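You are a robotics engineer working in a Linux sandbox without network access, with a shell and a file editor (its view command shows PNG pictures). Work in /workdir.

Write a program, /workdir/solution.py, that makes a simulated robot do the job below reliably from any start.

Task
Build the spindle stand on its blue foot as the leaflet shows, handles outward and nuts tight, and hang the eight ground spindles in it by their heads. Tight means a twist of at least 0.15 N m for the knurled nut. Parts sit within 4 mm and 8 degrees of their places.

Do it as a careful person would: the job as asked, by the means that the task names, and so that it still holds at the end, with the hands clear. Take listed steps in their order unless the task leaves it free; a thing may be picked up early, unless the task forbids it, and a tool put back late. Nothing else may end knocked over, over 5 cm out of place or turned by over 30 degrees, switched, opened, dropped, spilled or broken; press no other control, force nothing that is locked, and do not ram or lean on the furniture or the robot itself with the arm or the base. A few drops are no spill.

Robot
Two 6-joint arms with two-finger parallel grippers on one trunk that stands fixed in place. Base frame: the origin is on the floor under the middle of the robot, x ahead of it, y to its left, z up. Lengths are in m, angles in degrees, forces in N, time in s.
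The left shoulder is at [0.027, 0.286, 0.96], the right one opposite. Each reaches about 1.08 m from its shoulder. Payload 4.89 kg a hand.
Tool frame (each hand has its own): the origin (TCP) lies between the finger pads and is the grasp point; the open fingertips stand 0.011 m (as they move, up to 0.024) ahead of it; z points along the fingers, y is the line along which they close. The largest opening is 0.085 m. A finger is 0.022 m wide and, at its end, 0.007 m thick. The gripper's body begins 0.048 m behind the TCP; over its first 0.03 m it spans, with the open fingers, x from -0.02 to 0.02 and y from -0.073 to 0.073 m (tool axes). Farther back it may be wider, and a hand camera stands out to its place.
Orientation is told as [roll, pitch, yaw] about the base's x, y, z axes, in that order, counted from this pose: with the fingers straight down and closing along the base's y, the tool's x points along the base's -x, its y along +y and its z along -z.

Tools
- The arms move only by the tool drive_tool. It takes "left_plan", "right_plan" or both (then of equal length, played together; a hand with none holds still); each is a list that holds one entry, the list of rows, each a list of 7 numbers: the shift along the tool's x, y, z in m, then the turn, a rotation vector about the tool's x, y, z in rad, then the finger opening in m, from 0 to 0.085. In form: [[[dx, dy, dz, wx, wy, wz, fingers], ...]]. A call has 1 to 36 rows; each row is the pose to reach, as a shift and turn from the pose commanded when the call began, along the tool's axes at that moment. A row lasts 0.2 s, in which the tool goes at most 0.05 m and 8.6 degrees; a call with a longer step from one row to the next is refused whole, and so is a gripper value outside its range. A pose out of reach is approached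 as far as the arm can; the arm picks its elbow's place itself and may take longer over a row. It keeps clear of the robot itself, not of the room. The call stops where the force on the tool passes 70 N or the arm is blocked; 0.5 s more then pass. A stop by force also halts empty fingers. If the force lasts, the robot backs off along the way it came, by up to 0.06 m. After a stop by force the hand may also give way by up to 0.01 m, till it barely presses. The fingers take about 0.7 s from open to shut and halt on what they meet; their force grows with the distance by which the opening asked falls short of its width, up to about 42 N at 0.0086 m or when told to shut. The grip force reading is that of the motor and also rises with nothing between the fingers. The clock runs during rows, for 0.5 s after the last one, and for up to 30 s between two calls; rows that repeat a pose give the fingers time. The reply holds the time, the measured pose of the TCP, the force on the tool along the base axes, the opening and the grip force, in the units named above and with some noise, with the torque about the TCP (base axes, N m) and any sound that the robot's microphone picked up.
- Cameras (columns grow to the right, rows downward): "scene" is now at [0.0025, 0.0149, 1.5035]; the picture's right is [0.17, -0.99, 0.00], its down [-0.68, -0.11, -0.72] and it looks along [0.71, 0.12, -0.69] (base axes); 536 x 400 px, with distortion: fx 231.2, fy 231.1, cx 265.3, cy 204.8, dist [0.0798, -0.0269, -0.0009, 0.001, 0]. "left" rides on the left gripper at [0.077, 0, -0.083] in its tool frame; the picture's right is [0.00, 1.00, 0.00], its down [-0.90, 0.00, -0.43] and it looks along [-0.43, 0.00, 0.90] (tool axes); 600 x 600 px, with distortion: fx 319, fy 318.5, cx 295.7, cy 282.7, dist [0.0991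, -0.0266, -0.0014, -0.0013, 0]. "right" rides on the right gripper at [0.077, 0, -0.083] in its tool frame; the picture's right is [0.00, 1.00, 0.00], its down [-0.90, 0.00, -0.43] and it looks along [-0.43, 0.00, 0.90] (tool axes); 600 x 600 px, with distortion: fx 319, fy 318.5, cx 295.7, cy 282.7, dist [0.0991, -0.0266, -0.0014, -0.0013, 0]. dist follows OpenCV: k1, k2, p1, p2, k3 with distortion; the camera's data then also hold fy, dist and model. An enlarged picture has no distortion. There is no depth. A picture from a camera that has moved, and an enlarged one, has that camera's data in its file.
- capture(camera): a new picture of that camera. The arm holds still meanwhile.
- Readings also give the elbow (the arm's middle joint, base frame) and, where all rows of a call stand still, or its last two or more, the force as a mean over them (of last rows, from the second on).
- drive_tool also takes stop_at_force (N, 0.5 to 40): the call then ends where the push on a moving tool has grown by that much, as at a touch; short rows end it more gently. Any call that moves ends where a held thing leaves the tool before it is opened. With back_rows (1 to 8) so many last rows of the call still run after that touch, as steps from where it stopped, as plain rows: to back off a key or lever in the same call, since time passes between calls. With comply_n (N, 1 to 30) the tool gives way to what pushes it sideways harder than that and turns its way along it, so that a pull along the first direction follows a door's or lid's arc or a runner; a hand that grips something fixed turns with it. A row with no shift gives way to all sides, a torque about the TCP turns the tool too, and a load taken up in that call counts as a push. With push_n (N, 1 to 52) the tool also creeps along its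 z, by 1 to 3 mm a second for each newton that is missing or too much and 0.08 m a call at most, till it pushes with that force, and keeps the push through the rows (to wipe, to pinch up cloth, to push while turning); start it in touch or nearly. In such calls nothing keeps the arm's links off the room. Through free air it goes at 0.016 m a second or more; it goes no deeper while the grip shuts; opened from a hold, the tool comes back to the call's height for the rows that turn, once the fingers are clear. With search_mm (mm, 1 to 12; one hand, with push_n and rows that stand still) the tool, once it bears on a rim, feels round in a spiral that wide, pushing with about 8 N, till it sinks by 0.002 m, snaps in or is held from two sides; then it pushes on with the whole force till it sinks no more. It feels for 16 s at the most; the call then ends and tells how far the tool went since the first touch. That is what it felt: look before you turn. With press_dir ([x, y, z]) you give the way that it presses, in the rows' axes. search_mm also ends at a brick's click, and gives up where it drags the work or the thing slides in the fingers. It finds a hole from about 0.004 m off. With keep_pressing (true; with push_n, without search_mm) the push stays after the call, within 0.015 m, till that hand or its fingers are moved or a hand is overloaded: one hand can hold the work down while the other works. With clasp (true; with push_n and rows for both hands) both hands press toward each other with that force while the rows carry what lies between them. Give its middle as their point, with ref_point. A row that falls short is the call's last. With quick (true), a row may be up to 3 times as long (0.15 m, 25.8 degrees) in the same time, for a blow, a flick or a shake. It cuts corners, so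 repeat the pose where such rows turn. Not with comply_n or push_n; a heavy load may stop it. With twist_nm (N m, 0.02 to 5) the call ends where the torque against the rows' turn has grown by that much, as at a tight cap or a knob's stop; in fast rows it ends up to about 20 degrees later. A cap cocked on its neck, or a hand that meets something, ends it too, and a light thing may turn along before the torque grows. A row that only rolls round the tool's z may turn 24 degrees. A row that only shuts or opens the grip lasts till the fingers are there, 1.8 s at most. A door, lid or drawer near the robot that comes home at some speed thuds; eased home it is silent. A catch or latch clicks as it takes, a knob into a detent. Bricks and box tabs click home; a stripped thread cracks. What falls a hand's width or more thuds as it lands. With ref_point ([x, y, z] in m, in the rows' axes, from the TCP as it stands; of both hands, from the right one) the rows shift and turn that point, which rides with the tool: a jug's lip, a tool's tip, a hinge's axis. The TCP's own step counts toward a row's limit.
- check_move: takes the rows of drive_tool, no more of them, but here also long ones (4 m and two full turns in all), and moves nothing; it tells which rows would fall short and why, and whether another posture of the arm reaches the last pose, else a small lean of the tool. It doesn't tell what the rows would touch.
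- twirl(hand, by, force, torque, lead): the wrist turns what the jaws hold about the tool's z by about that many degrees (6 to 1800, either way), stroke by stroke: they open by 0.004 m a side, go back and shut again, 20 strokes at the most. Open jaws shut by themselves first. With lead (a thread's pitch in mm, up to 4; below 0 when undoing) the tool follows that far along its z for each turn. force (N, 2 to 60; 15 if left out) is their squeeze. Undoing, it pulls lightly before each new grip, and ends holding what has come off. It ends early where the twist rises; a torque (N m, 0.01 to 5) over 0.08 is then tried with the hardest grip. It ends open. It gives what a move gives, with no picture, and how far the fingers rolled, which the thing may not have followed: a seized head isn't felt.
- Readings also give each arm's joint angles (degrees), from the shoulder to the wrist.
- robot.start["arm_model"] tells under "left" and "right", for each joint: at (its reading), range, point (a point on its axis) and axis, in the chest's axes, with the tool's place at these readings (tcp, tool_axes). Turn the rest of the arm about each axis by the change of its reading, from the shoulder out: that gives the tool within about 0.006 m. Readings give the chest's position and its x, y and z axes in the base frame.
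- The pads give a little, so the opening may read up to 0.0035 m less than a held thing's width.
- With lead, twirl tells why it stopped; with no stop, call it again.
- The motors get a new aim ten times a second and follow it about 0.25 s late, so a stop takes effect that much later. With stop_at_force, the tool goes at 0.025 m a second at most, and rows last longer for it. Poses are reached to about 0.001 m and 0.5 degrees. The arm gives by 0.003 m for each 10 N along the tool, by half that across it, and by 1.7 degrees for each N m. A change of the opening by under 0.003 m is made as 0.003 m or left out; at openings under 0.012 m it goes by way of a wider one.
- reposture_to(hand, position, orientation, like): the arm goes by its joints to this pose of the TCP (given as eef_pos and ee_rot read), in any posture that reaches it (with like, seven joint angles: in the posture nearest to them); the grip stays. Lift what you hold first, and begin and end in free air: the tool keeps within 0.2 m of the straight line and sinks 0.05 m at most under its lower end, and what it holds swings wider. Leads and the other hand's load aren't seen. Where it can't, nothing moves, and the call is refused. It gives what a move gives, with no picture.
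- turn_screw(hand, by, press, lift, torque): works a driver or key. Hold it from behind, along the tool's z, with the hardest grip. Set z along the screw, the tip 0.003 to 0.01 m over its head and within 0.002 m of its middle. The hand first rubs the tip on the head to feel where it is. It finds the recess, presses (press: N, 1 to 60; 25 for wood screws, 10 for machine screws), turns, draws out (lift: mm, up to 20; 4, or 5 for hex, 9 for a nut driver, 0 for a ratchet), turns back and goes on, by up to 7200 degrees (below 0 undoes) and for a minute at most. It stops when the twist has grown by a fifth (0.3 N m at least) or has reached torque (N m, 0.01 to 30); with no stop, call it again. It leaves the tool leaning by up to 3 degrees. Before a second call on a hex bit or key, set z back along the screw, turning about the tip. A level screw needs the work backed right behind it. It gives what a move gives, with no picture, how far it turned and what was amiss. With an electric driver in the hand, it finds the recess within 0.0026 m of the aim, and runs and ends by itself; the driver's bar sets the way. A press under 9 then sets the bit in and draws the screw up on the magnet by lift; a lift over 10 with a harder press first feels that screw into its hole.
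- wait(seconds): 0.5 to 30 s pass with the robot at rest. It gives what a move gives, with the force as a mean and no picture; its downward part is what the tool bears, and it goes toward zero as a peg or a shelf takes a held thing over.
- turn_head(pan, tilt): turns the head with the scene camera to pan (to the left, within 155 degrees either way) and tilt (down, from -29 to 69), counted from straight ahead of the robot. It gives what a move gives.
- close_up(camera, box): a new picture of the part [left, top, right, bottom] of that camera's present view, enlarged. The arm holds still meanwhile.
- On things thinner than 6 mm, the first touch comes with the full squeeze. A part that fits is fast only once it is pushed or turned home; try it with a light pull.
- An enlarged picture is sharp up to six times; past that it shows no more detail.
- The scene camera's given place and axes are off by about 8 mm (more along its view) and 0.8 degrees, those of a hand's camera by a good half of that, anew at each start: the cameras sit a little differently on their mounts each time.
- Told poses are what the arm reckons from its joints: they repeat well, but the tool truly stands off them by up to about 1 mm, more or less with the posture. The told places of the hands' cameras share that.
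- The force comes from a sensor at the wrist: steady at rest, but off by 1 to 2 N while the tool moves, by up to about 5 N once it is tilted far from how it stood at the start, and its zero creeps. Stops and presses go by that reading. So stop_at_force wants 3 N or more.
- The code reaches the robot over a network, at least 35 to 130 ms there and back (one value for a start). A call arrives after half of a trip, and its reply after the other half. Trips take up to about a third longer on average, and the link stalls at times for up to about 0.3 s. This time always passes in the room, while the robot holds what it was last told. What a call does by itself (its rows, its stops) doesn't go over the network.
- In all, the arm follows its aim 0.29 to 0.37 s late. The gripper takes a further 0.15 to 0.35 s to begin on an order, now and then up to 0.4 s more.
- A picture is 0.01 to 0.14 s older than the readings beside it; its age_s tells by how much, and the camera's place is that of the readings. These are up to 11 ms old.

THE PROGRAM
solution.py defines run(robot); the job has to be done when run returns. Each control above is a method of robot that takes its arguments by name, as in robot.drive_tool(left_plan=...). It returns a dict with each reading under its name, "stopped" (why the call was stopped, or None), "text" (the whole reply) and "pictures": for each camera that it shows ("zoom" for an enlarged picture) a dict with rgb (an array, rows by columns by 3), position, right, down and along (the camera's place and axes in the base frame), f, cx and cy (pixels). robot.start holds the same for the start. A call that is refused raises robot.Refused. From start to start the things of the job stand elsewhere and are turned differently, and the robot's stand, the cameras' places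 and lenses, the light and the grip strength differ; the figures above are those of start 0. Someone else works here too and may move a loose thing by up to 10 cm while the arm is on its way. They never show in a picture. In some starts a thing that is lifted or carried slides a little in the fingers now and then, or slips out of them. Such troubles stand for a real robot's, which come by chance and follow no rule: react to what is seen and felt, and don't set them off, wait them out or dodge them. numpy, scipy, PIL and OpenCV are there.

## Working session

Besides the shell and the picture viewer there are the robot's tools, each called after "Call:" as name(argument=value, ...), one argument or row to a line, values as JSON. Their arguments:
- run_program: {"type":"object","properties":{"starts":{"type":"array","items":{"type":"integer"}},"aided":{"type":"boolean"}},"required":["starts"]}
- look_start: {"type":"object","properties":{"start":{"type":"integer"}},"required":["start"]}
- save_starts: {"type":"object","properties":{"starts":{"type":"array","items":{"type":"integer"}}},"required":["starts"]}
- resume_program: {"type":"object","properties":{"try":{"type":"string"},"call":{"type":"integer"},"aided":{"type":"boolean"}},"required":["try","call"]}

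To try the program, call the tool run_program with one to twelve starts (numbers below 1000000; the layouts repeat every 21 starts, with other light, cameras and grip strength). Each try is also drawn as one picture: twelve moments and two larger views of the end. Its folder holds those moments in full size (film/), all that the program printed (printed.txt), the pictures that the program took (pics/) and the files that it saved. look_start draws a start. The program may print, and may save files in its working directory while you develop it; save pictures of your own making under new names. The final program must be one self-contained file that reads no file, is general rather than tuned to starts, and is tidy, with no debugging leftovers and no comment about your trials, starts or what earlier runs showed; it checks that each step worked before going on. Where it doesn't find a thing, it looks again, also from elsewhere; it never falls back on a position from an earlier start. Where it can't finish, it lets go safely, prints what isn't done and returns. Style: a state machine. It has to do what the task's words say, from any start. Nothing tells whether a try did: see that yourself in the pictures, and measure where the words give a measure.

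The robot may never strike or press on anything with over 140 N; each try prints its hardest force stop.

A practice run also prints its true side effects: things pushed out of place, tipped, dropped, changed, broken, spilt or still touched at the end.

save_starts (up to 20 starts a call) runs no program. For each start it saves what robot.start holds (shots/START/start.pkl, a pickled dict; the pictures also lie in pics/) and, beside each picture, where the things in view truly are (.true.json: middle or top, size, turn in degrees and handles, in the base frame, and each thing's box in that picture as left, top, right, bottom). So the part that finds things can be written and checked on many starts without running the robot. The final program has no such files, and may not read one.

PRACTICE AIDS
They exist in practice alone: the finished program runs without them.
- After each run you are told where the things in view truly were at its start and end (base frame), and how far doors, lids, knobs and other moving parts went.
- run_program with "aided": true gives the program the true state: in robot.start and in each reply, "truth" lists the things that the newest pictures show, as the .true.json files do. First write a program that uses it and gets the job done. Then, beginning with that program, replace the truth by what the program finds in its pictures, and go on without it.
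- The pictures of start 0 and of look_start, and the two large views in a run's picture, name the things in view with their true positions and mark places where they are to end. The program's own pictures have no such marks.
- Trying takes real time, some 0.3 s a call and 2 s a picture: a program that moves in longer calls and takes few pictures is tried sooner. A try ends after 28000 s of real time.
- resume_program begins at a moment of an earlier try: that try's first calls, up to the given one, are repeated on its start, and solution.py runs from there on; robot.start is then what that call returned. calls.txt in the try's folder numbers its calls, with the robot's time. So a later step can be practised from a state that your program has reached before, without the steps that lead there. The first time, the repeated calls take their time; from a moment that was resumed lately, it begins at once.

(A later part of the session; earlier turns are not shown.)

View /workdir/pics/m.png

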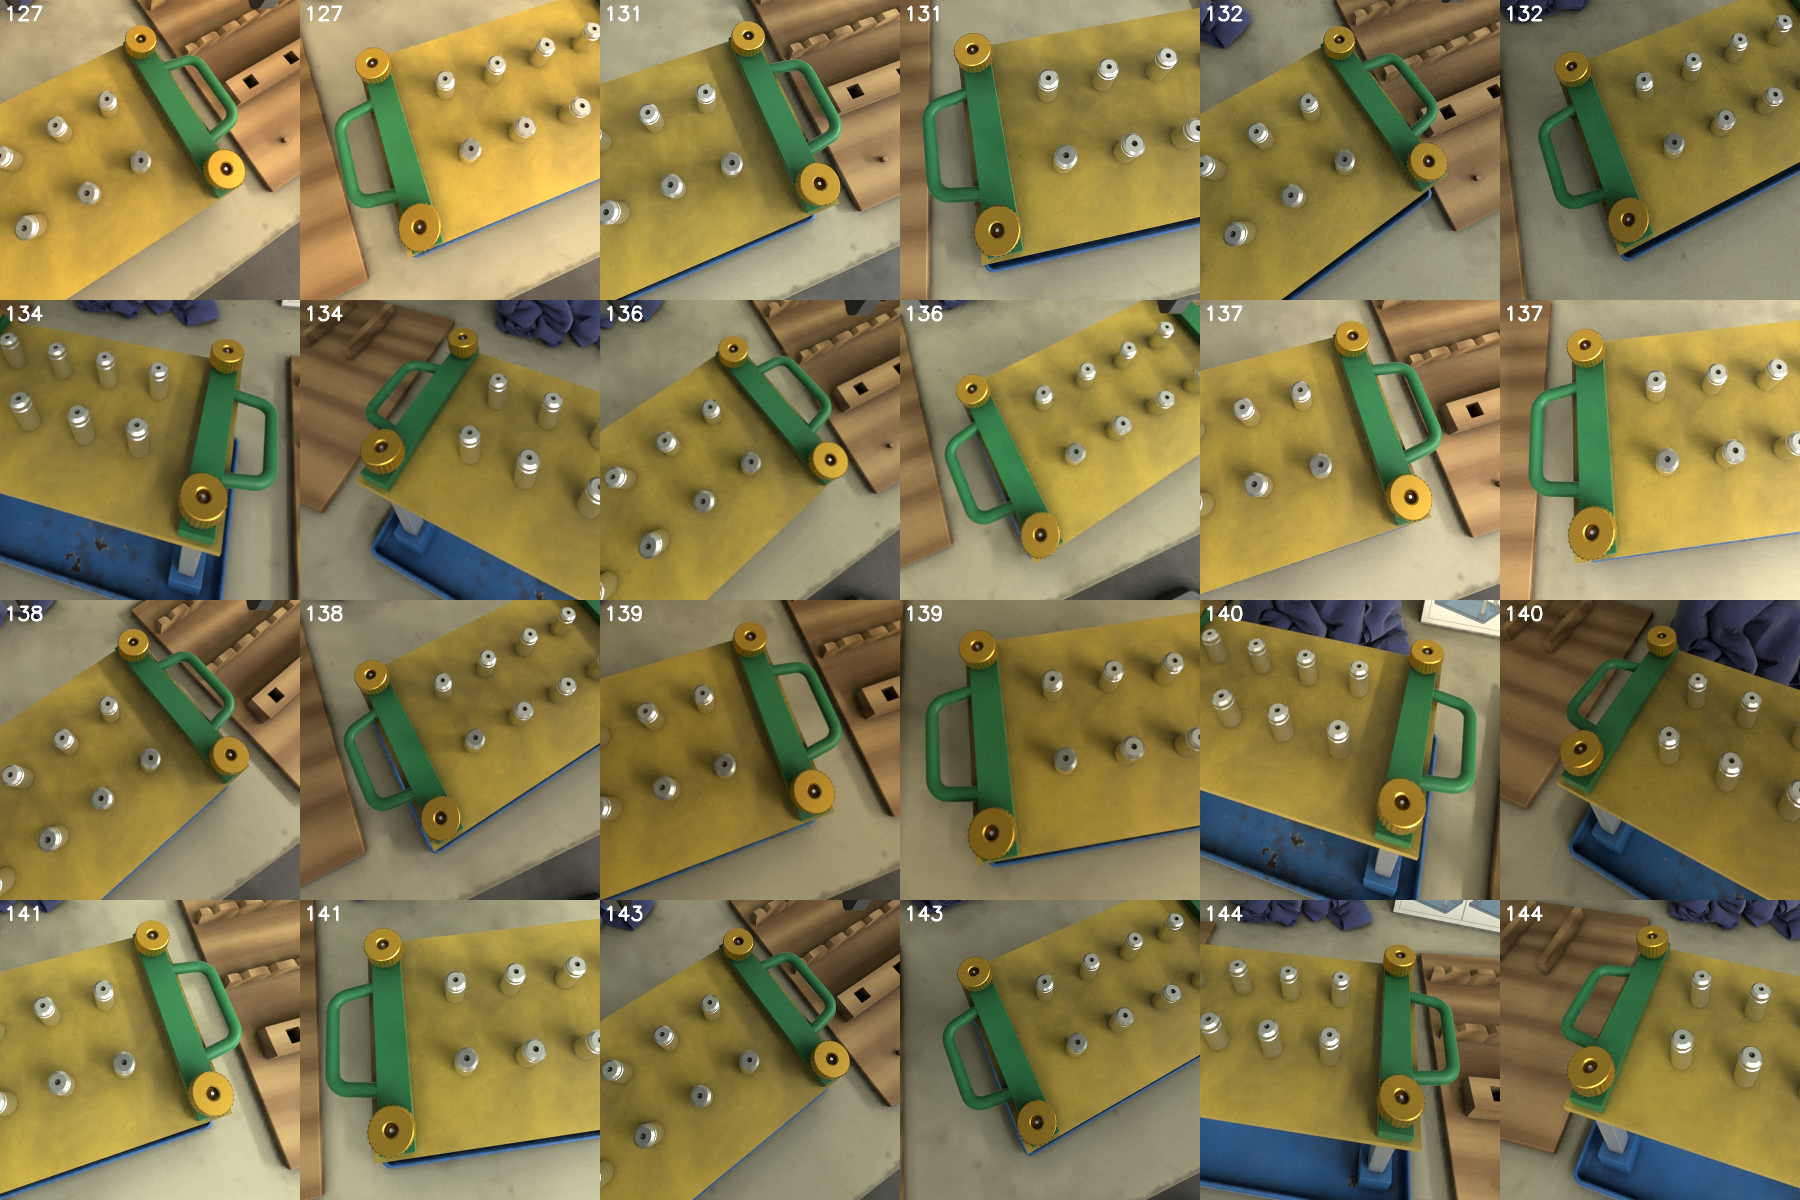

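```bash
cd /workdir && ls && wc -l src/*.py && cat src/57_rods.py
```

```text
__pycache__
dev
final.py
pics
runs
shots
solution.py
src
src_024
src_025
src_028
src_030
src_035
start0
tab.py
   121 src/10_base.py
   410 src/20_view.py
   267 src/30_arm.py
   181 src/40_parts.py
   334 src/50_bench.py
    68 src/55_hands.py
   233 src/57_rods.py
    93 src/60_foot.py
   181 src/62_legs.py
   207 src/64_plate.py
   122 src/66_handles.py
   402 src/68_nuts.py
   183 src/70_spindles.py
    82 src/80_review.py
   331 src/90_job.py
  3215 total


# ---------------------------------------------------------------- legs and spindles that lie about


class Rod:
    """A kind of long steel part, made of pieces (length, width); its frame lies at its lower end, z along it."""

    def __init__(self, name, pieces, width, spins):
        self.name, self.width, self.spins = name, width, spins
        self.length = sum(length for length, _ in pieces)
        marks, start = [], 0.0
        for length, breadth in pieces:
            for z, side in product(np.arange(start + 0.003, start + length - 0.002, 0.005), (-1, 1)):
                marks += [(z, side * (breadth / 2 - 0.002), 1), (z, side * (breadth / 2 + 0.002), -1)]
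            start += length
        for inside, side in product((0.002, 0.004), (-0.001, 0.001)):
            marks += [(z, side, weight) for z, weight in ((inside, 1), (-inside, -1), (start - inside, 1), (start + inside, -1))]
        self.marks = np.array(marks)

    def middle(self, pose):
        return pose(self.length / 2 * Z)

    def reversed(self, pose):
        return pose @ Pose(self.length * Z, about(X, 180))

    def outline(self, pose):
        return pose(box_corners(0.008, 0.008, -0.002, self.length + 0.002))


LEG = Rod("leg", [(LEG_BAR, 0.014), (LEG_LENGTH - LEG_BAR, 0.005)], LEG_SIDE, range(0, 360, 90))
SPINDLE = Rod("spindle", [(SHANK, SHANK_WIDTH), (SPINDLE_LENGTH - SHANK, HEAD_WIDTH)], SHANK_WIDTH, range(0, 360, 15))
ROD_CLEARANCE = 0.009


def steel_map(view, known):
    """The picture as a map of how much each point looks like steel, without the known parts."""
    view = copy(view)
    red, blue, _ = tints(view.smooth(0.8))
    steel = np.clip((blue + 0.19) / 0.06, 0, 1) * (blue < 0.25) * (np.abs(red) < 0.17)
    steel = cv2.morphologyEx(steel, cv2.MORPH_OPEN, np.ones((3, 3))) - cv2.morphologyEx(steel, cv2.MORPH_OPEN, np.ones((41, 41)))
    view.image = cv2.GaussianBlur(steel, (0, 0), 0.8)
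    for corners in known:
        view.hide(corners)
    return view


def silhouette(maps, marks, starts, ends):
    """How well rods that run from these starts toward these ends fit the steel in the best three maps, up to 1."""
    along, scores = unit(ends - starts)[:, None], []
    for view in maps:
        across = unit(np.cross(along, starts[:, None] - view.pose.p))
        pixels = view.project(starts[:, None] + along * marks[:, :1] + across * marks[:, 1:2])
        scores.append(np.where(view.shows(pixels), sample(view.image, pixels), 0.3) @ marks[:, 2])
    return 2 * np.sort(scores, axis=0)[-3:].mean(0) / len(marks)


def rod_along(maps, rod, view, streak, top):
    """The two ends of the rod that one map shows as a streak and that fits all maps best; and its score."""
    heights = top + np.arange(0.003, 0.165, 0.004)[:, None]
    rays = streak([[-0.04, 0, 0], [0.04, 0, 0]]) - view.pose.p
    first, second = (view.pose.p + ray * (heights - view.pose.p[2]) / ray[2] for ray in rays)
    a, b = np.repeat(first, len(second), 0), np.tile(second, (len(first), 1))
    middles, along = (a + b) / 2, unit(b - a)
    plain = rod.marks[(rod.marks[:, 0] > 0.01) & (rod.marks[:, 0] < 0.07)]
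    line = silhouette(maps, plain, middles - 0.04 * along, middles).argmax()
    middles = middles[line] + np.arange(-0.07, 0.07, 0.003)[:, None] * along[line]
    fits, chance = [], np.random.default_rng(0)
    for way in (along[line], -along[line]):
        trials = middles[:, None] + np.outer([-0.5, 0.5], way) * rod.length
        for spread in (0.004, 0.003, 0.003, 0.002, 0.0015, 0.001, 0.0007, 0.0005):
            scores = silhouette(maps, rod.marks, trials[:, 0], trials[:, 1])
            ends = trials[np.argsort(-scores)[:6]].mean(0)
            trials = ends + spread * chance.normal(size=(200, 2, 3))
        fits.append((ends, scores.max()))
    return max(fits, key=lambda fit: fit[1])


def rods_in(maps, rod, centre, half, top):
    """The poses of the rods that the maps show round a place, each with its score; the best first."""
    fits, found = [], []
    for view, height in product(maps, (0.018, 0.11)):
        plan = Plan(at_height(centre, top + height), half, 0.002)
        steel, seen = plan.colours(view)
        votes = (2 * steel - 1) * seen
        for _ in range(2):
            streak, score = plan.match(votes, [(0.0, 0.0, 0.04, rod.width / 2)], range(0, 180, 4), 0.006)
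            votes[(np.abs(streak.inverse()(plan.points))[..., :2] < [0.1, rod.width]).all(-1)] = 0
            if score > 0.25:
                fits.append(rod_along(maps, rod, view, streak, top))
    for (start, end), score in sorted(fits, key=lambda fit: -fit[1]):
        along, middle = unit(end - start), (start + end) / 2
        aside = unit(np.cross(Z if abs(along[2]) < 0.8 else X, along))
        if norm(level(middle - centre)) < 1.2 * half and all(norm(middle - rod.middle(pose)) > 0.04 for pose, _ in found):
            found.append((Pose(start, np.column_stack([np.cross(aside, along), aside, along])), score))
    note(rod.name + "s", [(rod.middle(pose), pose.R[:, 2], round(score, 2)) for pose, score in found[:3]])
    return found


def steel_maps(bench, arm, target, distance):
    """Maps of the steel round a place, from all sides, without the parts that are where they belong."""
    legs = bench.standing_legs + [bench.stand @ leg_place(k) for k in bench.legs_in]
    spindles = [bench.rack @ SPINDLE_SLOTS[k] for k in bench.racked_spindles]
    spindles += [bench.stand @ spindle_place(k) for k in bench.spindles_in]
    leaflet = (bench.rack @ Pose([0.34, -0.04, 0]))(box_corners(0.08, 0.26, -0.01, 0.12))
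    known = [*map(LEG.outline, legs), *map(SPINDLE.outline, spindles), leaflet]
    return [steel_map(view, known) for view in bench.views(bench.call_up(arm), target, distance, FROM_ALL_ROUND)]


def resting_rods(bench, arm, rod, target, distance, half):
    """The rods that an arm's camera finds round a place, as far as they rest on something; each with its score."""
    found = rods_in(steel_maps(bench, arm, target, distance), rod, target, half, arm.top)
    return [(pose, score) for pose, score in found if pose(rod_points(rod.length))[:, 2].min() > arm.top - 0.012
            and distances(pose(rod_points(rod.length)), bench.all_things(arm)).min() < 0.025]


def find_rod(bench, rod):
    """Search the bench for a leg or a spindle that lies about, and measure it from near by; or None."""
    places = [(bench.left, bench.stand([0, 0.04, -FOOT_HEIGHT])), (bench.right, bench.rack([0.04, 0.04, 0]))]
    places = places[::1 if rod is LEG else -1]
    places += [(bench.left, bench.stand([-0.26, 0.04, -FOOT_HEIGHT])), (bench.right, bench.rack([0.04, -0.2, 0]))]
    for arm, target in places:
        for rough, score in resting_rods(bench, arm, rod, target, 0.33, 0.24)[:2]:
            if score > 0.3:
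                near = rod.middle(rough)
                eye = bench.arms_for(near)[0]
                for pose, score in resting_rods(bench, eye, rod, near, 0.22, 0.07)[:1]:
                    if score > 0.42:
                        return pose.shifted((bench.top - eye.top) * Z)
    return None


def rod_hold(station, lean, bite, roll, width):
    """The hand's pose on an upright rod: leaning from straight down, its fingertips `bite` past the axis."""
    axes = tool_axes(0, lean, roll)
    return Pose(station * Z + (bite - fingertip_lead(width)) * axes[:, 2], axes)


def rod_grasps(bench, arm, rod, pose, ways):
    """The grasps on a loose rod for which there is room, the plainest first, each with its hold and width."""
    grasps, pose = [], pose.shifted((arm.top - bench.top) * Z)
    for (station, lean, bite, roll), spin in product(ways, rod.spins):
        width = HEAD_WIDTH if rod is SPINDLE and station > SHANK else rod.width
        hold = rod_hold(station, lean, bite, roll, width)
        grasp = pose @ Pose(np.zeros(3), about(Z, spin)) @ hold
        if grasp.R[2, 2] < -0.3 and not arm.failed_at(grasp):
            grasps.append((grasp, hold, width, 12 * abs(station - 0.07) - 60 * bite + 2 * grasp.R[2, 2] + abs(grasp.R[2, 1])))
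    things, roomy = among_nuts(bench, arm), []
    for grasp, hold, width, cost in grasps:
        gap = room([grasp.shifted(-back * grasp.R[:, 2]) for back in (0, 0.017, 0.035)], width + ROD_CLEARANCE, things).min()
        if gap > 0.0003:
            roomy.append((cost + 0.3 * cramp(gap), grasp, hold, width))
    for _, grasp, hold, width in sorted(roomy, key=lambda choice: choice[0]):
        if bench.allows(arm, grasp, grasp.shifted(-0.035 * grasp.R[:, 2]), grasp.shifted(0.07 * Z)):
            yield grasp, hold, width


def resting_pose(bench, arm, rod, held):
    """The hand's pose for laying a rod down: a leg in the foot's tray, a spindle in a free slot."""
    if rod is LEG:
        middles = [bench.stand @ Pose(-0.024 * Z, about(Z, turn)) for turn in (0, 180)]
        beds = [middle @ Pose(-0.075 * X, about(Y, 90)) for middle in middles]
    else:
        beds = [bench.rack @ slot for k, slot in reversed(list(enumerate(SPINDLE_SLOTS))) if k not in bench.racked_spindles]
        beds += [rod.reversed(bed) for bed in beds]
    hold = held.inverse()
    hold = Pose(np.zeros(3), about(Z, -heading(hold.R[:, 2] - 0.1 * hold.R[:, 0]))) @ hold
    for raised, bed, over in product((0, 15, 30, 45), beds, (0.002, 0.012)):
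        place = (bed @ Pose(np.zeros(3), about(Y, -raised)) @ hold).shifted(over * Z)
        if room([place], 0.024, bench.all_things(arm))[0] > 0.0003 and bench.allows(arm, place, place.shifted(0.05 * Z)):
            return place.shifted(-over * Z)
    raise Setback(f"there is no place to lay the {rod.name} down")


def take_rod(bench, arm, rod, grasp, hold, width):
    """Take a loose rod, down to what it lies on; returns its pose in the hand."""
    bench.go(bench.call_up(arm), grasp.shifted(-0.035 * grasp.R[:, 2]), width + ROD_CLEARANCE)
    take(arm, grasp.shifted(0.002 * grasp.R[:, 2]), 0.035, width, slack=0.005)
    held = Pose((arm.pose.inverse()(grasp.p) @ Z) * Z) @ hold.inverse()
    arm.load = held(rod_points(rod.length))
    lift(arm, 0.05 * Z, rod.name)
    return held


def way_into_the_open(bench, arm, pose):
    """The poses in which the shut fingertips draw one end of a lying rod farthest from all things."""
    things, choices = among_nuts(bench, arm), []
    walls = [(box, half) for box, half in things if box.p[2] + half[2] > pose(0.07 * Z)[2]]
    for station, angle, length in product((0.015, 0.118), range(0, 360, 15), (0.02, 0.04, 0.07, 0.11)):
        spots = pose(station * Z) + np.outer(np.arange(0, length, 0.005), about(Z, angle) @ X)
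        gaps = distances(spots, walls)
        on_bench = spots[-1, 0] > min(spots[0, 0], bench.rack.p[0] - 0.08)
        if on_bench and gaps.min() > min(gaps[0] - 0.001, 0.008) and gaps[-1] > gaps[0] + 0.008:
            choices.append((0.05 * length - min(gaps[-1], 0.035), spots))
    for (_, spots), head in product(sorted(choices, key=lambda choice: choice[0]), (0, 180, 90, 270)):
        way = [Pose(spot + (fingertip_lead(0) + 0.009) * Z, tool_axes(heading(pose.R[:, 2]) + head)) for spot in spots]
        if not arm.failed_at(way[0]) and room(way, 0, things).min() > 0.002 and bench.allows(arm, way[0], way[-1]):
            return way
    raise Setback("there is no way to get at the part")


def drag_rod(bench, rod, pose):
    """Press on a rod that lies too close to something to be gripped, and draw it into the open."""
    arm = bench.call_up(bench.arms_for(rod.middle(pose))[0])
    way = way_into_the_open(bench, arm, pose.shifted((arm.top - bench.top) * Z))
    note("drag", arm.side, way[0].p, way[-1].p)
    arm.failed_grasps.append(way[0])
    bench.go(arm, way[0].shifted(0.03 * Z), 0.015)
    arm.grip(0)
    arm.settle(way[0])
    arm.play(way[:1] * 6 + way, push_n=8)
    note("dragged", (arm.pose.p - way[-1].p) * 1e3, arm.force)
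    arm.shift(0.04 * Z, step=0.01)
    arm.grip(0.015)


def move_rod(bench, rod, pose):
    """Take a loose rod in any way and lay it where it can be taken in the right way; failing that, drag it clear."""
    stations = (0.07, 0.05, 0.09, 0.03, 0.012, 0.11 if rod is LEG else 0.126)
    ways = list(product(stations, range(60, 121, 10), (0.0, 0.003, 0.008), (0, 180)))
    for arm in bench.arms_for(rod.middle(pose)):
        for grasp, hold, width in islice(rod_grasps(bench, arm, rod, pose, ways), 30):
            try:
                place = resting_pose(bench, arm, rod, hold.inverse())
            except Setback:
                continue
            if abs((place @ hold.inverse()).R[2, 2]) < 0.3:
                note("move rod", arm.side, hold.p, grasp.R[:, 2], place.p, place.R[:, 2])
                held = take_rod(bench, arm, rod, grasp, hold, width)
                return set_down(bench, arm, place @ hold.inverse() @ held.inverse())
    if abs(pose.R[2, 2]) > 0.3:
        raise Setback(f"there is no way to take hold of the {rod.name}")
    return drag_rod(bench, rod, pose)
```

```bash
cd /workdir && cat dev/off.py && cat dev/final.py && cat dev/build.sh && cat dev/tail.py
```

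```text
"""offline helpers: exec the sources, load recorded views"""
import glob,sys,time
exec(''.join(open(f).read() for f in sorted(glob.glob('/workdir/src/*.py')))+open('/workdir/dev/tail.py').read())
_cache={}
def recs(folder):
    if folder not in _cache: _cache[folder]=records(folder)
    return _cache[folder]
def view(folder,n,mount=np.zeros(6),side=None):
    acc={}
    for k,name,kw,r in recs(folder):
        acc.update(r)
        if k==n and r.get('pictures'):
            side=side or kw.get('camera'); r=with_pics(folder,acc)
            pic=r['pictures'].get('zoom') or r['pictures'][side]
            if side=='scene': v=View(pic)
            else:
                tool=Pose(r[side+'_eef_pos'],Rotation.from_euler('xyz',r[side+'_ee_rot'],degrees=True).as_matrix()@FINGERS_DOWN)
                v=View(pic,mount,1.0,tool,r[side+'_width'])
            v.reply=r; return v
def oldview(f,mount=np.zeros(6),side='left'):
    pic,r,_=pickle.load(open(f'/workdir/runs/{f}.pkl','rb'))
    tool=Pose(r[side+'_eef_pos'],Rotation.from_euler('xyz',r[side+'_ee_rot'],degrees=True).as_matrix()@FINGERS_DOWN)
    return View(pic,mount,1.0,tool,r[side+'_width'])
def draw(v,items=(),k=1,mask=False,gain=1.3,label=None):
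    im=np.clip(v.image*gain,0,255).astype(np.uint8)
    if mask: im[cv2.morphologyEx(v.clear,cv2.MORPH_GRADIENT,np.ones((2,2),np.uint8))>0]=(0,255,255)
    im=cv2.resize(im,None,fx=k,fy=k,interpolation=cv2.INTER_CUBIC)
    for j,it in enumerate(items):
        P=seen_from(v,it[0],it[1]).placed(it[1]).points if isinstance(it,tuple) else np.reshape(it,(-1,3))
        for u in np.clip(v.project(P),-1e3,1e4): cv2.circle(im,(int(round(((u[0]+.5)*k-.5)*16)),int(round(((u[1]+.5)*k-.5)*16))),16,[(255,0,0),(0,255,0),(255,0,255)][j%3],-1,cv2.LINE_AA,4)
    im=np.ascontiguousarray(im[::-1,::-1])
    if label: cv2.putText(im,str(label),(4,16),0,0.5,(255,255,255),1)
    return im
def show(ims,nc=3,S=None):
    S=S or max(max(i.shape[:2]) for i in ims); a=[]
    for im in ims:
        if im.ndim==2: im=np.dstack([im]*3)
        im=np.clip(im,0,255).astype(np.uint8); k=S/max(im.shape[:2])
        if k!=1: im=cv2.resize(im,None,fx=k,fy=k,interpolation=cv2.INTER_AREA if k<1 else cv2.INTER_CUBIC)
        c=np.zeros((S,S,3),np.uint8); c[:im.shape[0],:im.shape[1]]=im[:S,:S]; a.append(c)
    while len(a)%nc: a.append(np.zeros((S,S,3),np.uint8))
    cv2.imwrite('/workdir/pics/m.png',np.vstack([np.hstack(a[i:i+nc]) for i in range(0,len(a),nc)])[:,:,::-1])
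M0=np.r_[np.array([-2.8112,3.3612,-6.7835])/1000,np.radians([0.3903,0.1759,0.4389])]
def crop(v,items,point,half=30,k=6,gain=1.5):
    im=draw(v,items,k=k,gain=gain); u=v.project(point); x,y=(im.shape[1]-u[0]*k,im.shape[0]-u[1]*k)
    return im[max(0,int(y-half*k)):int(y+half*k),max(0,int(x-half*k)):int(x+half*k)]
def calls(folder,a,b,side='left'):
    for k,name,kw,r in recs(folder):
        if a<=k<=b:
            pl=[len(v[0]) for n,v in kw.items() if n.endswith('_plan')]
            sd=[n[:-5] for n in kw if n.endswith('_plan')]; sd=sd[0] if sd else side
            o={n:v for n,v in kw.items() if not n.endswith('_plan')}
            print(k,name,sd if pl else '',pl or '',o or '',*([r['clock'],r[sd+'_eef_pos'],r[sd+'_ee_rot'],'F',r[sd+'_force'],'w',r[sd+'_width'],r[sd+'_joint angles']] if sd+'_eef_pos' in r else []),extra(r)[:160] if name!='close_up' else '')
def truths(folder,a,b,word=''):
    for k,name,kw,r in recs(folder):
        if a<=k<=b and r.get('truth') and r.get('pictures'):
            print(k,[(t['name'].split()[-1],t['centre'],t['yaw'],t['tilt']) for t in r['truth'] if word in t['name']])
class FakeRobot:
    Refused=Exception
    def __init__(s,folder): s.start=with_pics(folder,recs(folder)[0][3])
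def job_at(folder,n):
    b=Bench(FakeRobot(folder)); job=Job(b); load_state(job,folder,n)
    for k,name,kw,r in recs(folder):
        if k<=n and name!='refused': b.link.readings.update({a:v for a,v in r.items() if a!='pictures'})
    return job
def seen(folder,n):
    """the view of call n with the calibration known then"""
    b=job_at(folder,n).bench; side=[kw['camera'] for k,name,kw,r in recs(folder) if k==n and 'camera' in kw][0]; a=getattr(b,side)
    v=view(folder,n,a.mount); v.image*=a.gains; return v
"""src/*.py without the development lines -> solution.py"""
import ast, glob, re, builtins
text = ''.join(open(f).read() for f in sorted(glob.glob('/workdir/src/*.py')))
text = '\n'.join(l for l in text.split('\n') if not re.match(r'\s*(note\(|checkpoint\(self\))', l))
text = re.sub(r'\n{4,}', '\n\n\n', text)
tree = ast.parse(text)
assert 'note(' not in text and '__import__' not in text
for fn in ast.walk(tree):
    if isinstance(fn, ast.FunctionDef):
        st = {n.id for n in ast.walk(fn) if isinstance(n, ast.Name) and isinstance(n.ctx, ast.Store)} | {a.arg for a in fn.args.args}
        ld = {n.id for n in ast.walk(fn) if isinstance(n, ast.Name) and isinstance(n.ctx, ast.Load)}
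        if st - ld - {'_', 'self'}: print('unused in', fn.name, st - ld - {'_', 'self'})
used = {n.id for n in ast.walk(tree) if isinstance(n, ast.Name) and isinstance(n.ctx, ast.Load)} | {n.attr for n in ast.walk(tree) if isinstance(n, ast.Attribute)}
defined = {n.name for n in ast.walk(tree) if isinstance(n, (ast.FunctionDef, ast.ClassDef))}
top = {t.id for n in tree.body if isinstance(n, ast.Assign) for x in n.targets for t in ast.walk(x) if isinstance(t, ast.Name)}
imports = {(a.asname or a.name) for n in tree.body if isinstance(n, (ast.Import, ast.ImportFrom)) for a in n.names}
states = {s.lower() for s in re.findall(r'(\w+) = auto', text)}
print('never used:', {d for d in (defined | top | imports) - used - states if not d.startswith('__')} - {'run'})
stored = {n.id for n in ast.walk(tree) if isinstance(n, ast.Name) and isinstance(n.ctx, ast.Store)} | {a.arg for n in ast.walk(tree) if isinstance(n, ast.arguments) for a in n.args + n.kwonlyargs + [x for x in (n.vararg, n.kwarg) if x]} | {n.name for n in ast.walk(tree) if isinstance(n, ast.ExceptHandler)}
print('undefined:', {n.id for n in ast.walk(tree) if isinstance(n, ast.Name)} - stored - defined - imports - set(dir(builtins)))
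print('long lines:', [(i + 1, len(l)) for i, l in enumerate(text.split('\n')) if len(l) > 130], 'lines', text.count('\n'))
open('/workdir/final.py', 'w').write(text)
#!/bin/bash
cd /workdir; cat src/*.py dev/tail.py "$@" > solution.py; python3 -m py_compile solution.py

# ======== development only
import pickle, os, time as _time
np.set_printoptions(precision=4, suppress=True, linewidth=200)
Arm.force = property(lambda s: s.reading("force"))
class Recorder:
    def __init__(s, robot):
        s._r = robot; s.start = robot.start; s.Refused = robot.Refused; s.n = 0; s.log = []
        s._save('start', {}, robot.start)
    def _save(s, name, kw, r):
        r = dict(r); pics = {}
        for k, p in r.get('pictures', {}).items():
            p = dict(p); f = f'i{s.n:04d}_{k}.png'; cv2.imwrite(f, p['rgb'][:, :, ::-1]); p['rgb'] = f; pics[k] = p
        r['pictures'] = pics
        with open('rec.pkl', 'ab') as f: pickle.dump((s.n, name, kw, r), f)
    def __getattr__(s, name):
        def f(**kw):
            try: r = getattr(s._r, name)(**kw)
            except s.Refused as e:
                with open('rec.pkl', 'ab') as g: pickle.dump((s.n, 'refused', kw, {'text': str(e)}), g)
                raise
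            s.n += 1; s._save(name, kw, r)
            x = extra(r)
            if x and x != 'every row is in reach' and name not in ('close_up', 'twirl') and (not x.startswith('stopped in row') or '|' in x): print(f'   [{s.n} {name}]', x[:400])
            return r
        return f
def extra(r):
    skip = ('stops so far', 'left_', 'right_', 'clock', 'chest', 'head', 'left joints', 'right joints', 'pictures', 'truth', 'taken')
    return ' | '.join(l for l in r['text'].split('\n') if l and not l.startswith(skip))
def info(a, tag=''):
    l = a.link.readings; d = a.side
    print(f"{tag:12s}#{a.link.robot.n} t={l['clock']} p={l[d+'_eef_pos']} r={l[d+'_ee_rot']} F={l[d+'_force']} T={l[d+'_wrist_torque']} w={l[d+'_width']} g={l[d+'_gripper_force']}", 'STOP' if l['stopped'] else '')
def truth(link, name):
    return [(t['centre'], t['yaw'], t['tilt']) for t in link.readings.get('truth') or [] if name in t['name']]
def records(folder):
    out = []
    with open(f'/workdir/runs/{folder}/rec.pkl', 'rb') as f:
        while True:
            try: out.append(pickle.load(f))
            except EOFError: return out
def with_pics(folder, r):
    r = dict(r); r['pictures'] = {k: dict(p, rgb=cv2.imread(f'/workdir/runs/{folder}/' + p['rgb'])[:, :, ::-1].copy()) for k, p in r['pictures'].items()}
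    return r
class Resumed:
    def __init__(s, robot, folder):
        s._r = robot; s.now = robot.start; s.start = with_pics(folder, records(folder)[0][3]); s.Refused = robot.Refused
    def __getattr__(s, n): return getattr(s._r, n)
def resumed(robot, folder, n):
    r = Resumed(robot, folder); rec = Recorder(r); rec.n = n; link = Link(rec); link.readings.update(r.now)
    return link
_rec = None
import builtins as _b
_LOG = None if os.getcwd() == '/workdir' else 'log.txt'
def print(*a, **k):
    if _LOG is None: return _b.print(*a)
    with open(_LOG, 'a') as f: _b.print(*a, file=f)
    if a and isinstance(a[0], str) and (a[0].split(':')[0] in State.__members__ or a[0].startswith('Not done') or 'left the tool' in str(a[-1])): _b.print(f'#{_rec.n}', ' '.join(map(str, a))[:110])
def note(*a):
    print(f'#{_rec.n if _rec else 0}', *[round(x, 4) if isinstance(x, float) else x for x in a])
def begin(robot):
    global _rec
    _rec = Recorder(robot); return Bench(_rec)
def save(bench, name):
    d = {k: v for k, v in vars(bench).items() if k not in ('link', 'left', 'right')}
    enc = lambda v: ('P', v.p, v.R) if isinstance(v, Pose) else [enc(x) for x in v] if isinstance(v, list) else v
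    d = {k: enc(v) for k, v in d.items()}
    pickle.dump((_rec.n, d, [(a.mount, a.gains, a.opening, a.top) for a in (bench.left, bench.right)]), open(f'state_{name}.pkl', 'wb'))
    print('SAVED', name, _rec.n)
def restore(robot, folder, name):
    global _rec
    n, d, arms = pickle.load(open(f'/workdir/runs/{folder}/state_{name}.pkl', 'rb'))
    r = Resumed(robot, folder); _rec = Recorder(r); _rec.n = n; b = Bench(_rec); b.link.readings.update(r.now)
    dec = lambda v: Pose(v[1], v[2]) if isinstance(v, tuple) and len(v) == 3 and isinstance(v[0], str) else [dec(x) for x in v] if isinstance(v, list) else v
    for k, v in d.items():
        if k != 'top': setattr(b, k, dec(v))
    for a, s in zip((b.left, b.right), arms): a.mount, a.gains, a.opening, a.top = (*s, 0.74)[:4]
    return b
def _enc(v): return ('P', v.p, v.R) if isinstance(v, Pose) else ('S', v.name) if isinstance(v, State) else [_enc(x) for x in v] if isinstance(v, list) else v
def _dec(v):
    if isinstance(v, tuple) and len(v) and isinstance(v[0], str): return Pose(v[1], v[2]) if v[0] == 'P' else State[{'FIND_NUT':'FIND_NUTS'}.get(v[1],v[1])]
    return [_dec(x) for x in v] if isinstance(v, list) else v
_t0 = _time.time()
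def checkpoint(job):
    b = job.bench
    d = dict(job={k: _enc(v) for k, v in vars(job).items() if k not in ('bench','turner')}, extra=[(_enc(a.last_grasp), a.load, _enc(a.failed_grasps)) for a in (b.left, b.right)], 
             bench={k: _enc(v) for k, v in vars(b).items() if k not in ('link', 'left', 'right')},
             arms=[(a.mount, a.gains, a.opening, a.top) for a in (b.left, b.right)])
    with open('states.pkl', 'ab') as f: pickle.dump((_rec.n, d), f)
    print(f"== #{_rec.n} {job.state.name} t={b.link.readings['clock']:.0f} real={_time.time()-_t0:.0f} cpu={_time.process_time():.0f}", flush=True)
def states(folder):
    out = []
    with open(f'/workdir/runs/{folder}/states.pkl', 'rb') as f:
        while True:
            try: out.append(pickle.load(f))
            except EOFError: return out
def load_state(job, folder, n):
    d = [d for k, d in states(folder) if k <= n][-1]; b = job.bench
    for k, v in d['job'].items(): setattr(job, k, _dec(v))
    for k, v in d['bench'].items(): setattr(b, k, _dec(v))
    for a, s in zip((b.left, b.right), d['arms']): a.mount, a.gains, a.opening, a.top = s
    for a, s in zip((b.left, b.right), d.get('extra', [])): a.last_grasp, a.load, a.failed_grasps = _dec(s[0]), s[1], _dec(s[2])
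    if 'failures' not in d['job']: job.failures = [job.failed] * job.setbacks
def resume_job(robot, folder, n):
    global _rec
    r = Resumed(robot, folder); _rec = Recorder(r); _rec.n = n; b = Bench(_rec); b.link.readings.update(r.now)
    job = Job(b); load_state(job, folder, n); return job
```

```bash
cd /workdir && awk '/== #7[3-9][0-9] /{f=1} f' runs/039_start143/log.txt | cut -c1-260 | head -120
```

```text
== #740 FETCH_SPINDLE t=1820 real=2388 cpu=63
#745 rack by block [0.2998 1.4882 0.    ] 0.1686 0.6562
#745 slots [[0.58, 0.66, 0.69, 0.7, 0.0, 0.0, 0.0, 0.0], [0.56, 0.64, 0.64, 0.67, 0.0, 0.0, 0.0, 0.0]]
#748 spindle close [-0.1408 -1.0811  0.    ] 0.7593
== #753 PASS_SPINDLE t=1838 real=2404 cpu=63
#755 the right arm was stopped: stopped in row 18 (right hand): the held thing left the tool; the commanded pose is now the measured one
PASS_SPINDLE: the right arm was stopped: stopped in row 18 (right hand): the held thing left the tool; the commanded pose is now the measured one
== #755 RECOVER t=1842 real=2409 cpu=64
#763 rack [ 0.6802 -0.1845  0.7487] 2.0 0.8957
#768 stand by yellow 0.8194 [0.6839 0.1222 0.8787] -84.7646 0.8083
#770 nut on stud [-0.3813 -0.5334  0.1683] 0.8553 1.0
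#770 nut on stud [-0.478  -0.1342  0.8855] 0.9737 1.0
#770   hangs [ 0.0563  0.5415 -1.4338] 0.975
#770   hangs [ 0.2359  0.6311 -0.939 ] 0.95
#770   hangs [-1.4288 -1.4191 -0.045 ] 0.175
#770   hangs [-2.0142  2.0851 -0.097 ] 0.2
#772 nut on stud [-0.3159 -0.4556  0.8811] 0.8947 1.0
#772 nut on stud [ 0.1454 -0.3922  5.1311] 0.8816 1.0
#772   hangs [-0.1861  0.6753 -1.63  ] 0.925
#772   hangs [-0.7478  0.8035 -1.027 ] 1.0
#772   hangs [-0.5585  1.9431  0.0113] 0.125
#772   hangs [0.0202 1.9954 0.0128] 0.05
#772 review [0, 1, 2, 3] True [-1, 1] [0, 1, 2, 3] [0, 1, 2, 3] [0, 1, 2, 3]
== #772 FETCH_SPINDLE t=1866 real=2432 cpu=65
#776 rack by block [-0.1445  0.4873  0.    ] 0.0813 0.6458
#776 slots [[0.66, 0.7, 0.75, 0.0, 0.0, 0.0, 0.0, 0.0], [0.64, 0.67, 0.69, 0.0, 0.0, 0.0, 0.0, 0.0]]
== #776 PICK_UP_SPINDLE t=1872 real=2438 cpu=65
#790 spindles [(array([ 0.6619, -0.0216,  0.7465]), array([0.9769, 0.21  , 0.0387]), np.float64(0.76)), (array([0.6027, 0.0612, 0.7476]), array([-0.1002,  0.9949, -0.0074]), np.float64(0.37)), (array([ 0.583 , -0.0446,  0.8583]), array([-0.3402,  0.7594, -0.55
#803 spindles [(array([ 0.6618, -0.0207,  0.7456]), array([0.9753, 0.2192, 0.0275]), np.float64(0.79)), (array([ 0.6425, -0.0691,  0.8516]), array([-0.6074,  0.7602, -0.2304]), np.float64(0.29))]
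#803 lying spindle [-0.0235  0.      0.0459] [ 0.139   0.2925 -0.9461]
#809 the spindle has left the hand
PICK_UP_SPINDLE: the spindle has left the hand
== #809 RECOVER t=1931 real=2510 cpu=75
#813 rack [ 0.68   -0.184   0.7487] 2.0 0.897
#818 stand by yellow 0.8236 [0.6839 0.1223 0.8787] -84.7152 0.7833
#820 nut on stud [-0.6411 -0.4943  0.7907] 0.9079 1.0
#820 nut on stud [-0.44   -0.1602  0.8515] 0.9605 1.0
#820   hangs [-0.2026  0.3831 -1.4111] 0.975
#820   hangs [-0.0837  0.4786 -0.8089] 0.95
#820   hangs [-1.445  -1.4471 -0.0452] 0.175
#820   hangs [-1.867   2.0271 -0.0477] 0.175
#822 nut on stud [-0.2648 -0.4864  0.8768] 0.8684 1.0
#822 nut on stud [ 0.1449 -0.3323  2.8732] 0.9211 1.0
#822   hangs [-0.6705  0.666  -0.6166] 0.875
#822   hangs [-1.1378  0.8613 -0.4502] 1.0
#822   hangs [-0.4435  2.2835 -0.0071] 0.125
#822   hangs [0. 2. 0.] 0.05
#822 review [0, 1, 2, 3] True [-1, 1] [0, 1, 2, 3] [0, 1, 2, 3] [0, 1, 2, 3]
== #822 FETCH_SPINDLE t=1954 real=2539 cpu=76
#826 rack by block [0.101  0.1133 0.    ] -0.0082 0.6354
#826 slots [[0.62, 0.69, 0.72, 0.0, 0.0, 0.0, 0.0, 0.0], [0.61, 0.65, 0.68, 0.0, 0.0, 0.0, 0.0, 0.0]]
#829 spindle close [-0.2201 -0.845   0.    ] 0.8519
== #835 PASS_SPINDLE t=1972 real=2555 cpu=76
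#841 offered [ 0.5538 -0.9302  0.7676] 0.975
#845 both [ 0.8 -2.1  1.8] [ 0.7  4.  -0.6]
== #847 HANG_SPINDLE t=1990 real=2577 cpu=77
#850 hole [0.6018 0.1343 0.    ] 1.0
#850 spindle in hand [-0.4466 -0.1033 -0.2468] 1.0 tip [ 0.8653 -0.6237  0.0002] 1.0
#855 down [-0.2486 -0.6174 -8.885 ] [ 0.1 -0.3 -0.3]
#856 hung [  -0.4486   -0.5174 -113.385 ] [-0.2 -0.3  3.3]
#859   hangs [-0.8758 -0.691  -0.7499] 0.975
== #859 FETCH_SPINDLE t=2011 real=2609 cpu=78
#864 rack by block [-0.0548  1.5792  0.    ] 0.1964 0.6354
#864 slots [[0.57, 0.59, 0.0, 0.0, 0.0, 0.0, 0.0, 0.0], [0.57, 0.58, 0.0, 0.0, 0.0, 0.0, 0.0, 0.0]]
#867 spindle close [-0.2648 -1.3307  0.    ] 0.7593
== #871 PASS_SPINDLE t=2028 real=2628 cpu=78
#877 offered [ 0.1266 -1.5268  0.45  ] 0.925
#881 both [ 0.8 -2.7  1.4] [-0.2  4.3  0.2]
== #883 HANG_SPINDLE t=2045 real=2650 cpu=79
#886 hole [0.0281 0.07   0.    ] 0.9583
#886 spindle in hand [-0.4086 -0.1313  0.2095] 1.0 tip [ 0.0606 -0.729   0.0026] 1.0
#889 down [-0.1236  0.0255 -8.793 ] [ 0.  -0.6 -0.1]
#890 hung [  -0.1236    0.0255 -113.193 ] [-0.5 -0.9  0.9]
#893   hangs [ 0.0293  0.3258 -1.0042] 0.975
== #893 FETCH_SPINDLE t=2063 real=2680 cpu=79
#897 rack by block [-0.4988  0.1389  0.    ] 0.175 0.6042
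#897 slots [[0.63, 0.0, 0.0, 0.0, 0.0, 0.0, 0.0, 0.0], [0.62, 0.0, 0.0, 0.0, 0.0, 0.0, 0.0, 0.0]]
#900 spindle close [ 1.7636 -0.2694  0.    ] 0.6667
== #905 PASS_SPINDLE t=2080 real=2697 cpu=79
#911 offered [ 0.1519 -1.3557 -0.683 ] 0.95
#915 both [ 0.7 -2.8  1.2] [0.9 3.6 0.1]
== #917 HANG_SPINDLE t=2098 real=2718 cpu=80
#920 hole [-0.2732 -0.0243  0.    ] 1.0
#920 spindle in hand [-0.3936 -0.0598 -0.5301] 1.0 tip [ 0.299  -0.5637  0.0011] 1.0
#923 down [-0.0765 -0.0569 -8.894 ] [-0.3 -0.6 -0.6]
#924 hung [  -0.0765   -0.2569 -112.694 ] [ 0.1 -0.1  1.2]
#927   hangs [-0.3576 -0.2854 -0.7973] 0.975
== #927 FETCH_SPINDLE t=2117 real=2743 cpu=81
#931 rack by block [0.1209 1.5335 0.    ] 0.0631 0.6771
#931 slots [[0.0, 0.0, 0.0, 0.0, 0.0, 0.0, 0.0, 0.0], [0.0, 0.0, 0.0, 0.0, 0.0, 0.0, 0.0, 0.0]]
== #931 PICK_UP_SPINDLE t=2123 real=2749 cpu=81
#945 spindles [(array([ 0.6612, -0.0206,  0.7472]), array([0.9847, 0.1688, 0.0443]), np.float64(0.76)), (array([0.6053, 0.0346, 0.7475]), array([ 0.0895, -0.9958, -0.0175]), np.float64(0.41)), (array([ 0.5375, -0.0074,  0.7791]), array([-0.4196,  0.6084, -0.67
#958 spindles [(array([ 0.6606, -0.0187,  0.7446]), array([0.9797, 0.2002, 0.0008]), np.float64(0.76)), (array([ 0.6414, -0.0685,  0.857 ]), array([-0.6225,  0.7758, -0.103 ]), np.float64(0.22))]
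#958 there is no way to get at the part
PICK_UP_SPINDLE: there is no way to get at the part
== #958 RECOVER t=2168 real=2806 cpu=98
#962 rack [ 0.6797 -0.1807  0.7487] 4.0 0.9755
#967 stand by yellow 0.8077 [0.6838 0.1226 0.8787] -84.8009 0.7745
#969 nut on stud [-0.3295 -0.4694  0.173 ] 0.8553 1.0
#969 nut on stud [-0.3629 -0.1588  0.9385] 0.9737 1.0
#969   hangs [-0.297   0.3991 -1.1428] 0.975
#969   hangs [-0.1199  0.5734 -0.5627] 0.925
#969   hangs [ 0.223  -0.1662 -1.9206] 0.975
#969   hangs [-1.9172  1.9855 -0.0461] 0.175
#971 nut on stud [ 0.026  -0.261  -0.7592] 0.9211 1.0
#971 nut on stud [-0.0102 -0.2209  0.531 ] 0.9211 1.0
#971   hangs [-0.6799  0.8208 -0.6217] 0.875
#971   hangs [-0.857   0.8194 -1.1122] 1.0
#971   hangs [-0.2933 -0.3279 -1.374 ] 0.875
#971   hangs [ 0.5585  0.9455 -1.2572] 0.9
#971 review [0, 1, 2, 3] True [-1, 1] [0, 1, 2, 3] [0, 1, 2, 3] [0, 1, 2, 3, 4, 5, 6]
== #971 FETCH_SPINDLE t=2195 real=2829 cpu=100
#975 rack by block [-0.0303 -0.1491  0.    ] 0.0223 0.6667
#975 slots [[0.0, 0.0, 0.0, 0.0, 0.0, 0.0, 0.0, 0.0], [0.0, 0.0, 0.0, 0.0, 0.0, 0.0, 0.0, 0.0]]
== #975 PICK_UP_SPINDLE t=2201 real=2834 cpu=100
#989 spindles [(array([ 0.6614, -0.0206,  0.7466]), array([0.9852, 0.1668, 0.0393]), np.float64(0.74)), (array([0.6053, 0.0354, 0.7469]), array([ 0.0912, -0.9953, -0.0333]), np.float64(0.42)), (array([ 0.5853, -0.0465,  0.8631]), array([-0.3651,  0.7782, -0.51
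#1002 spindles [(array([ 0.66  , -0.0183,  0.7441]), array([ 0.9782,  0.2077, -0.0005]), np.float64(0.78)), (array([ 0.6213, -0.0397,  0.8572]), array([ 0.6215, -0.7774,  0.0969]), np.float64(0.23))]
#1002 there is no way to get at the part
PICK_UP_SPINDLE: there is no way to get at the part
== #1002 RECOVER t=2247 real=2888 cpu=117
```

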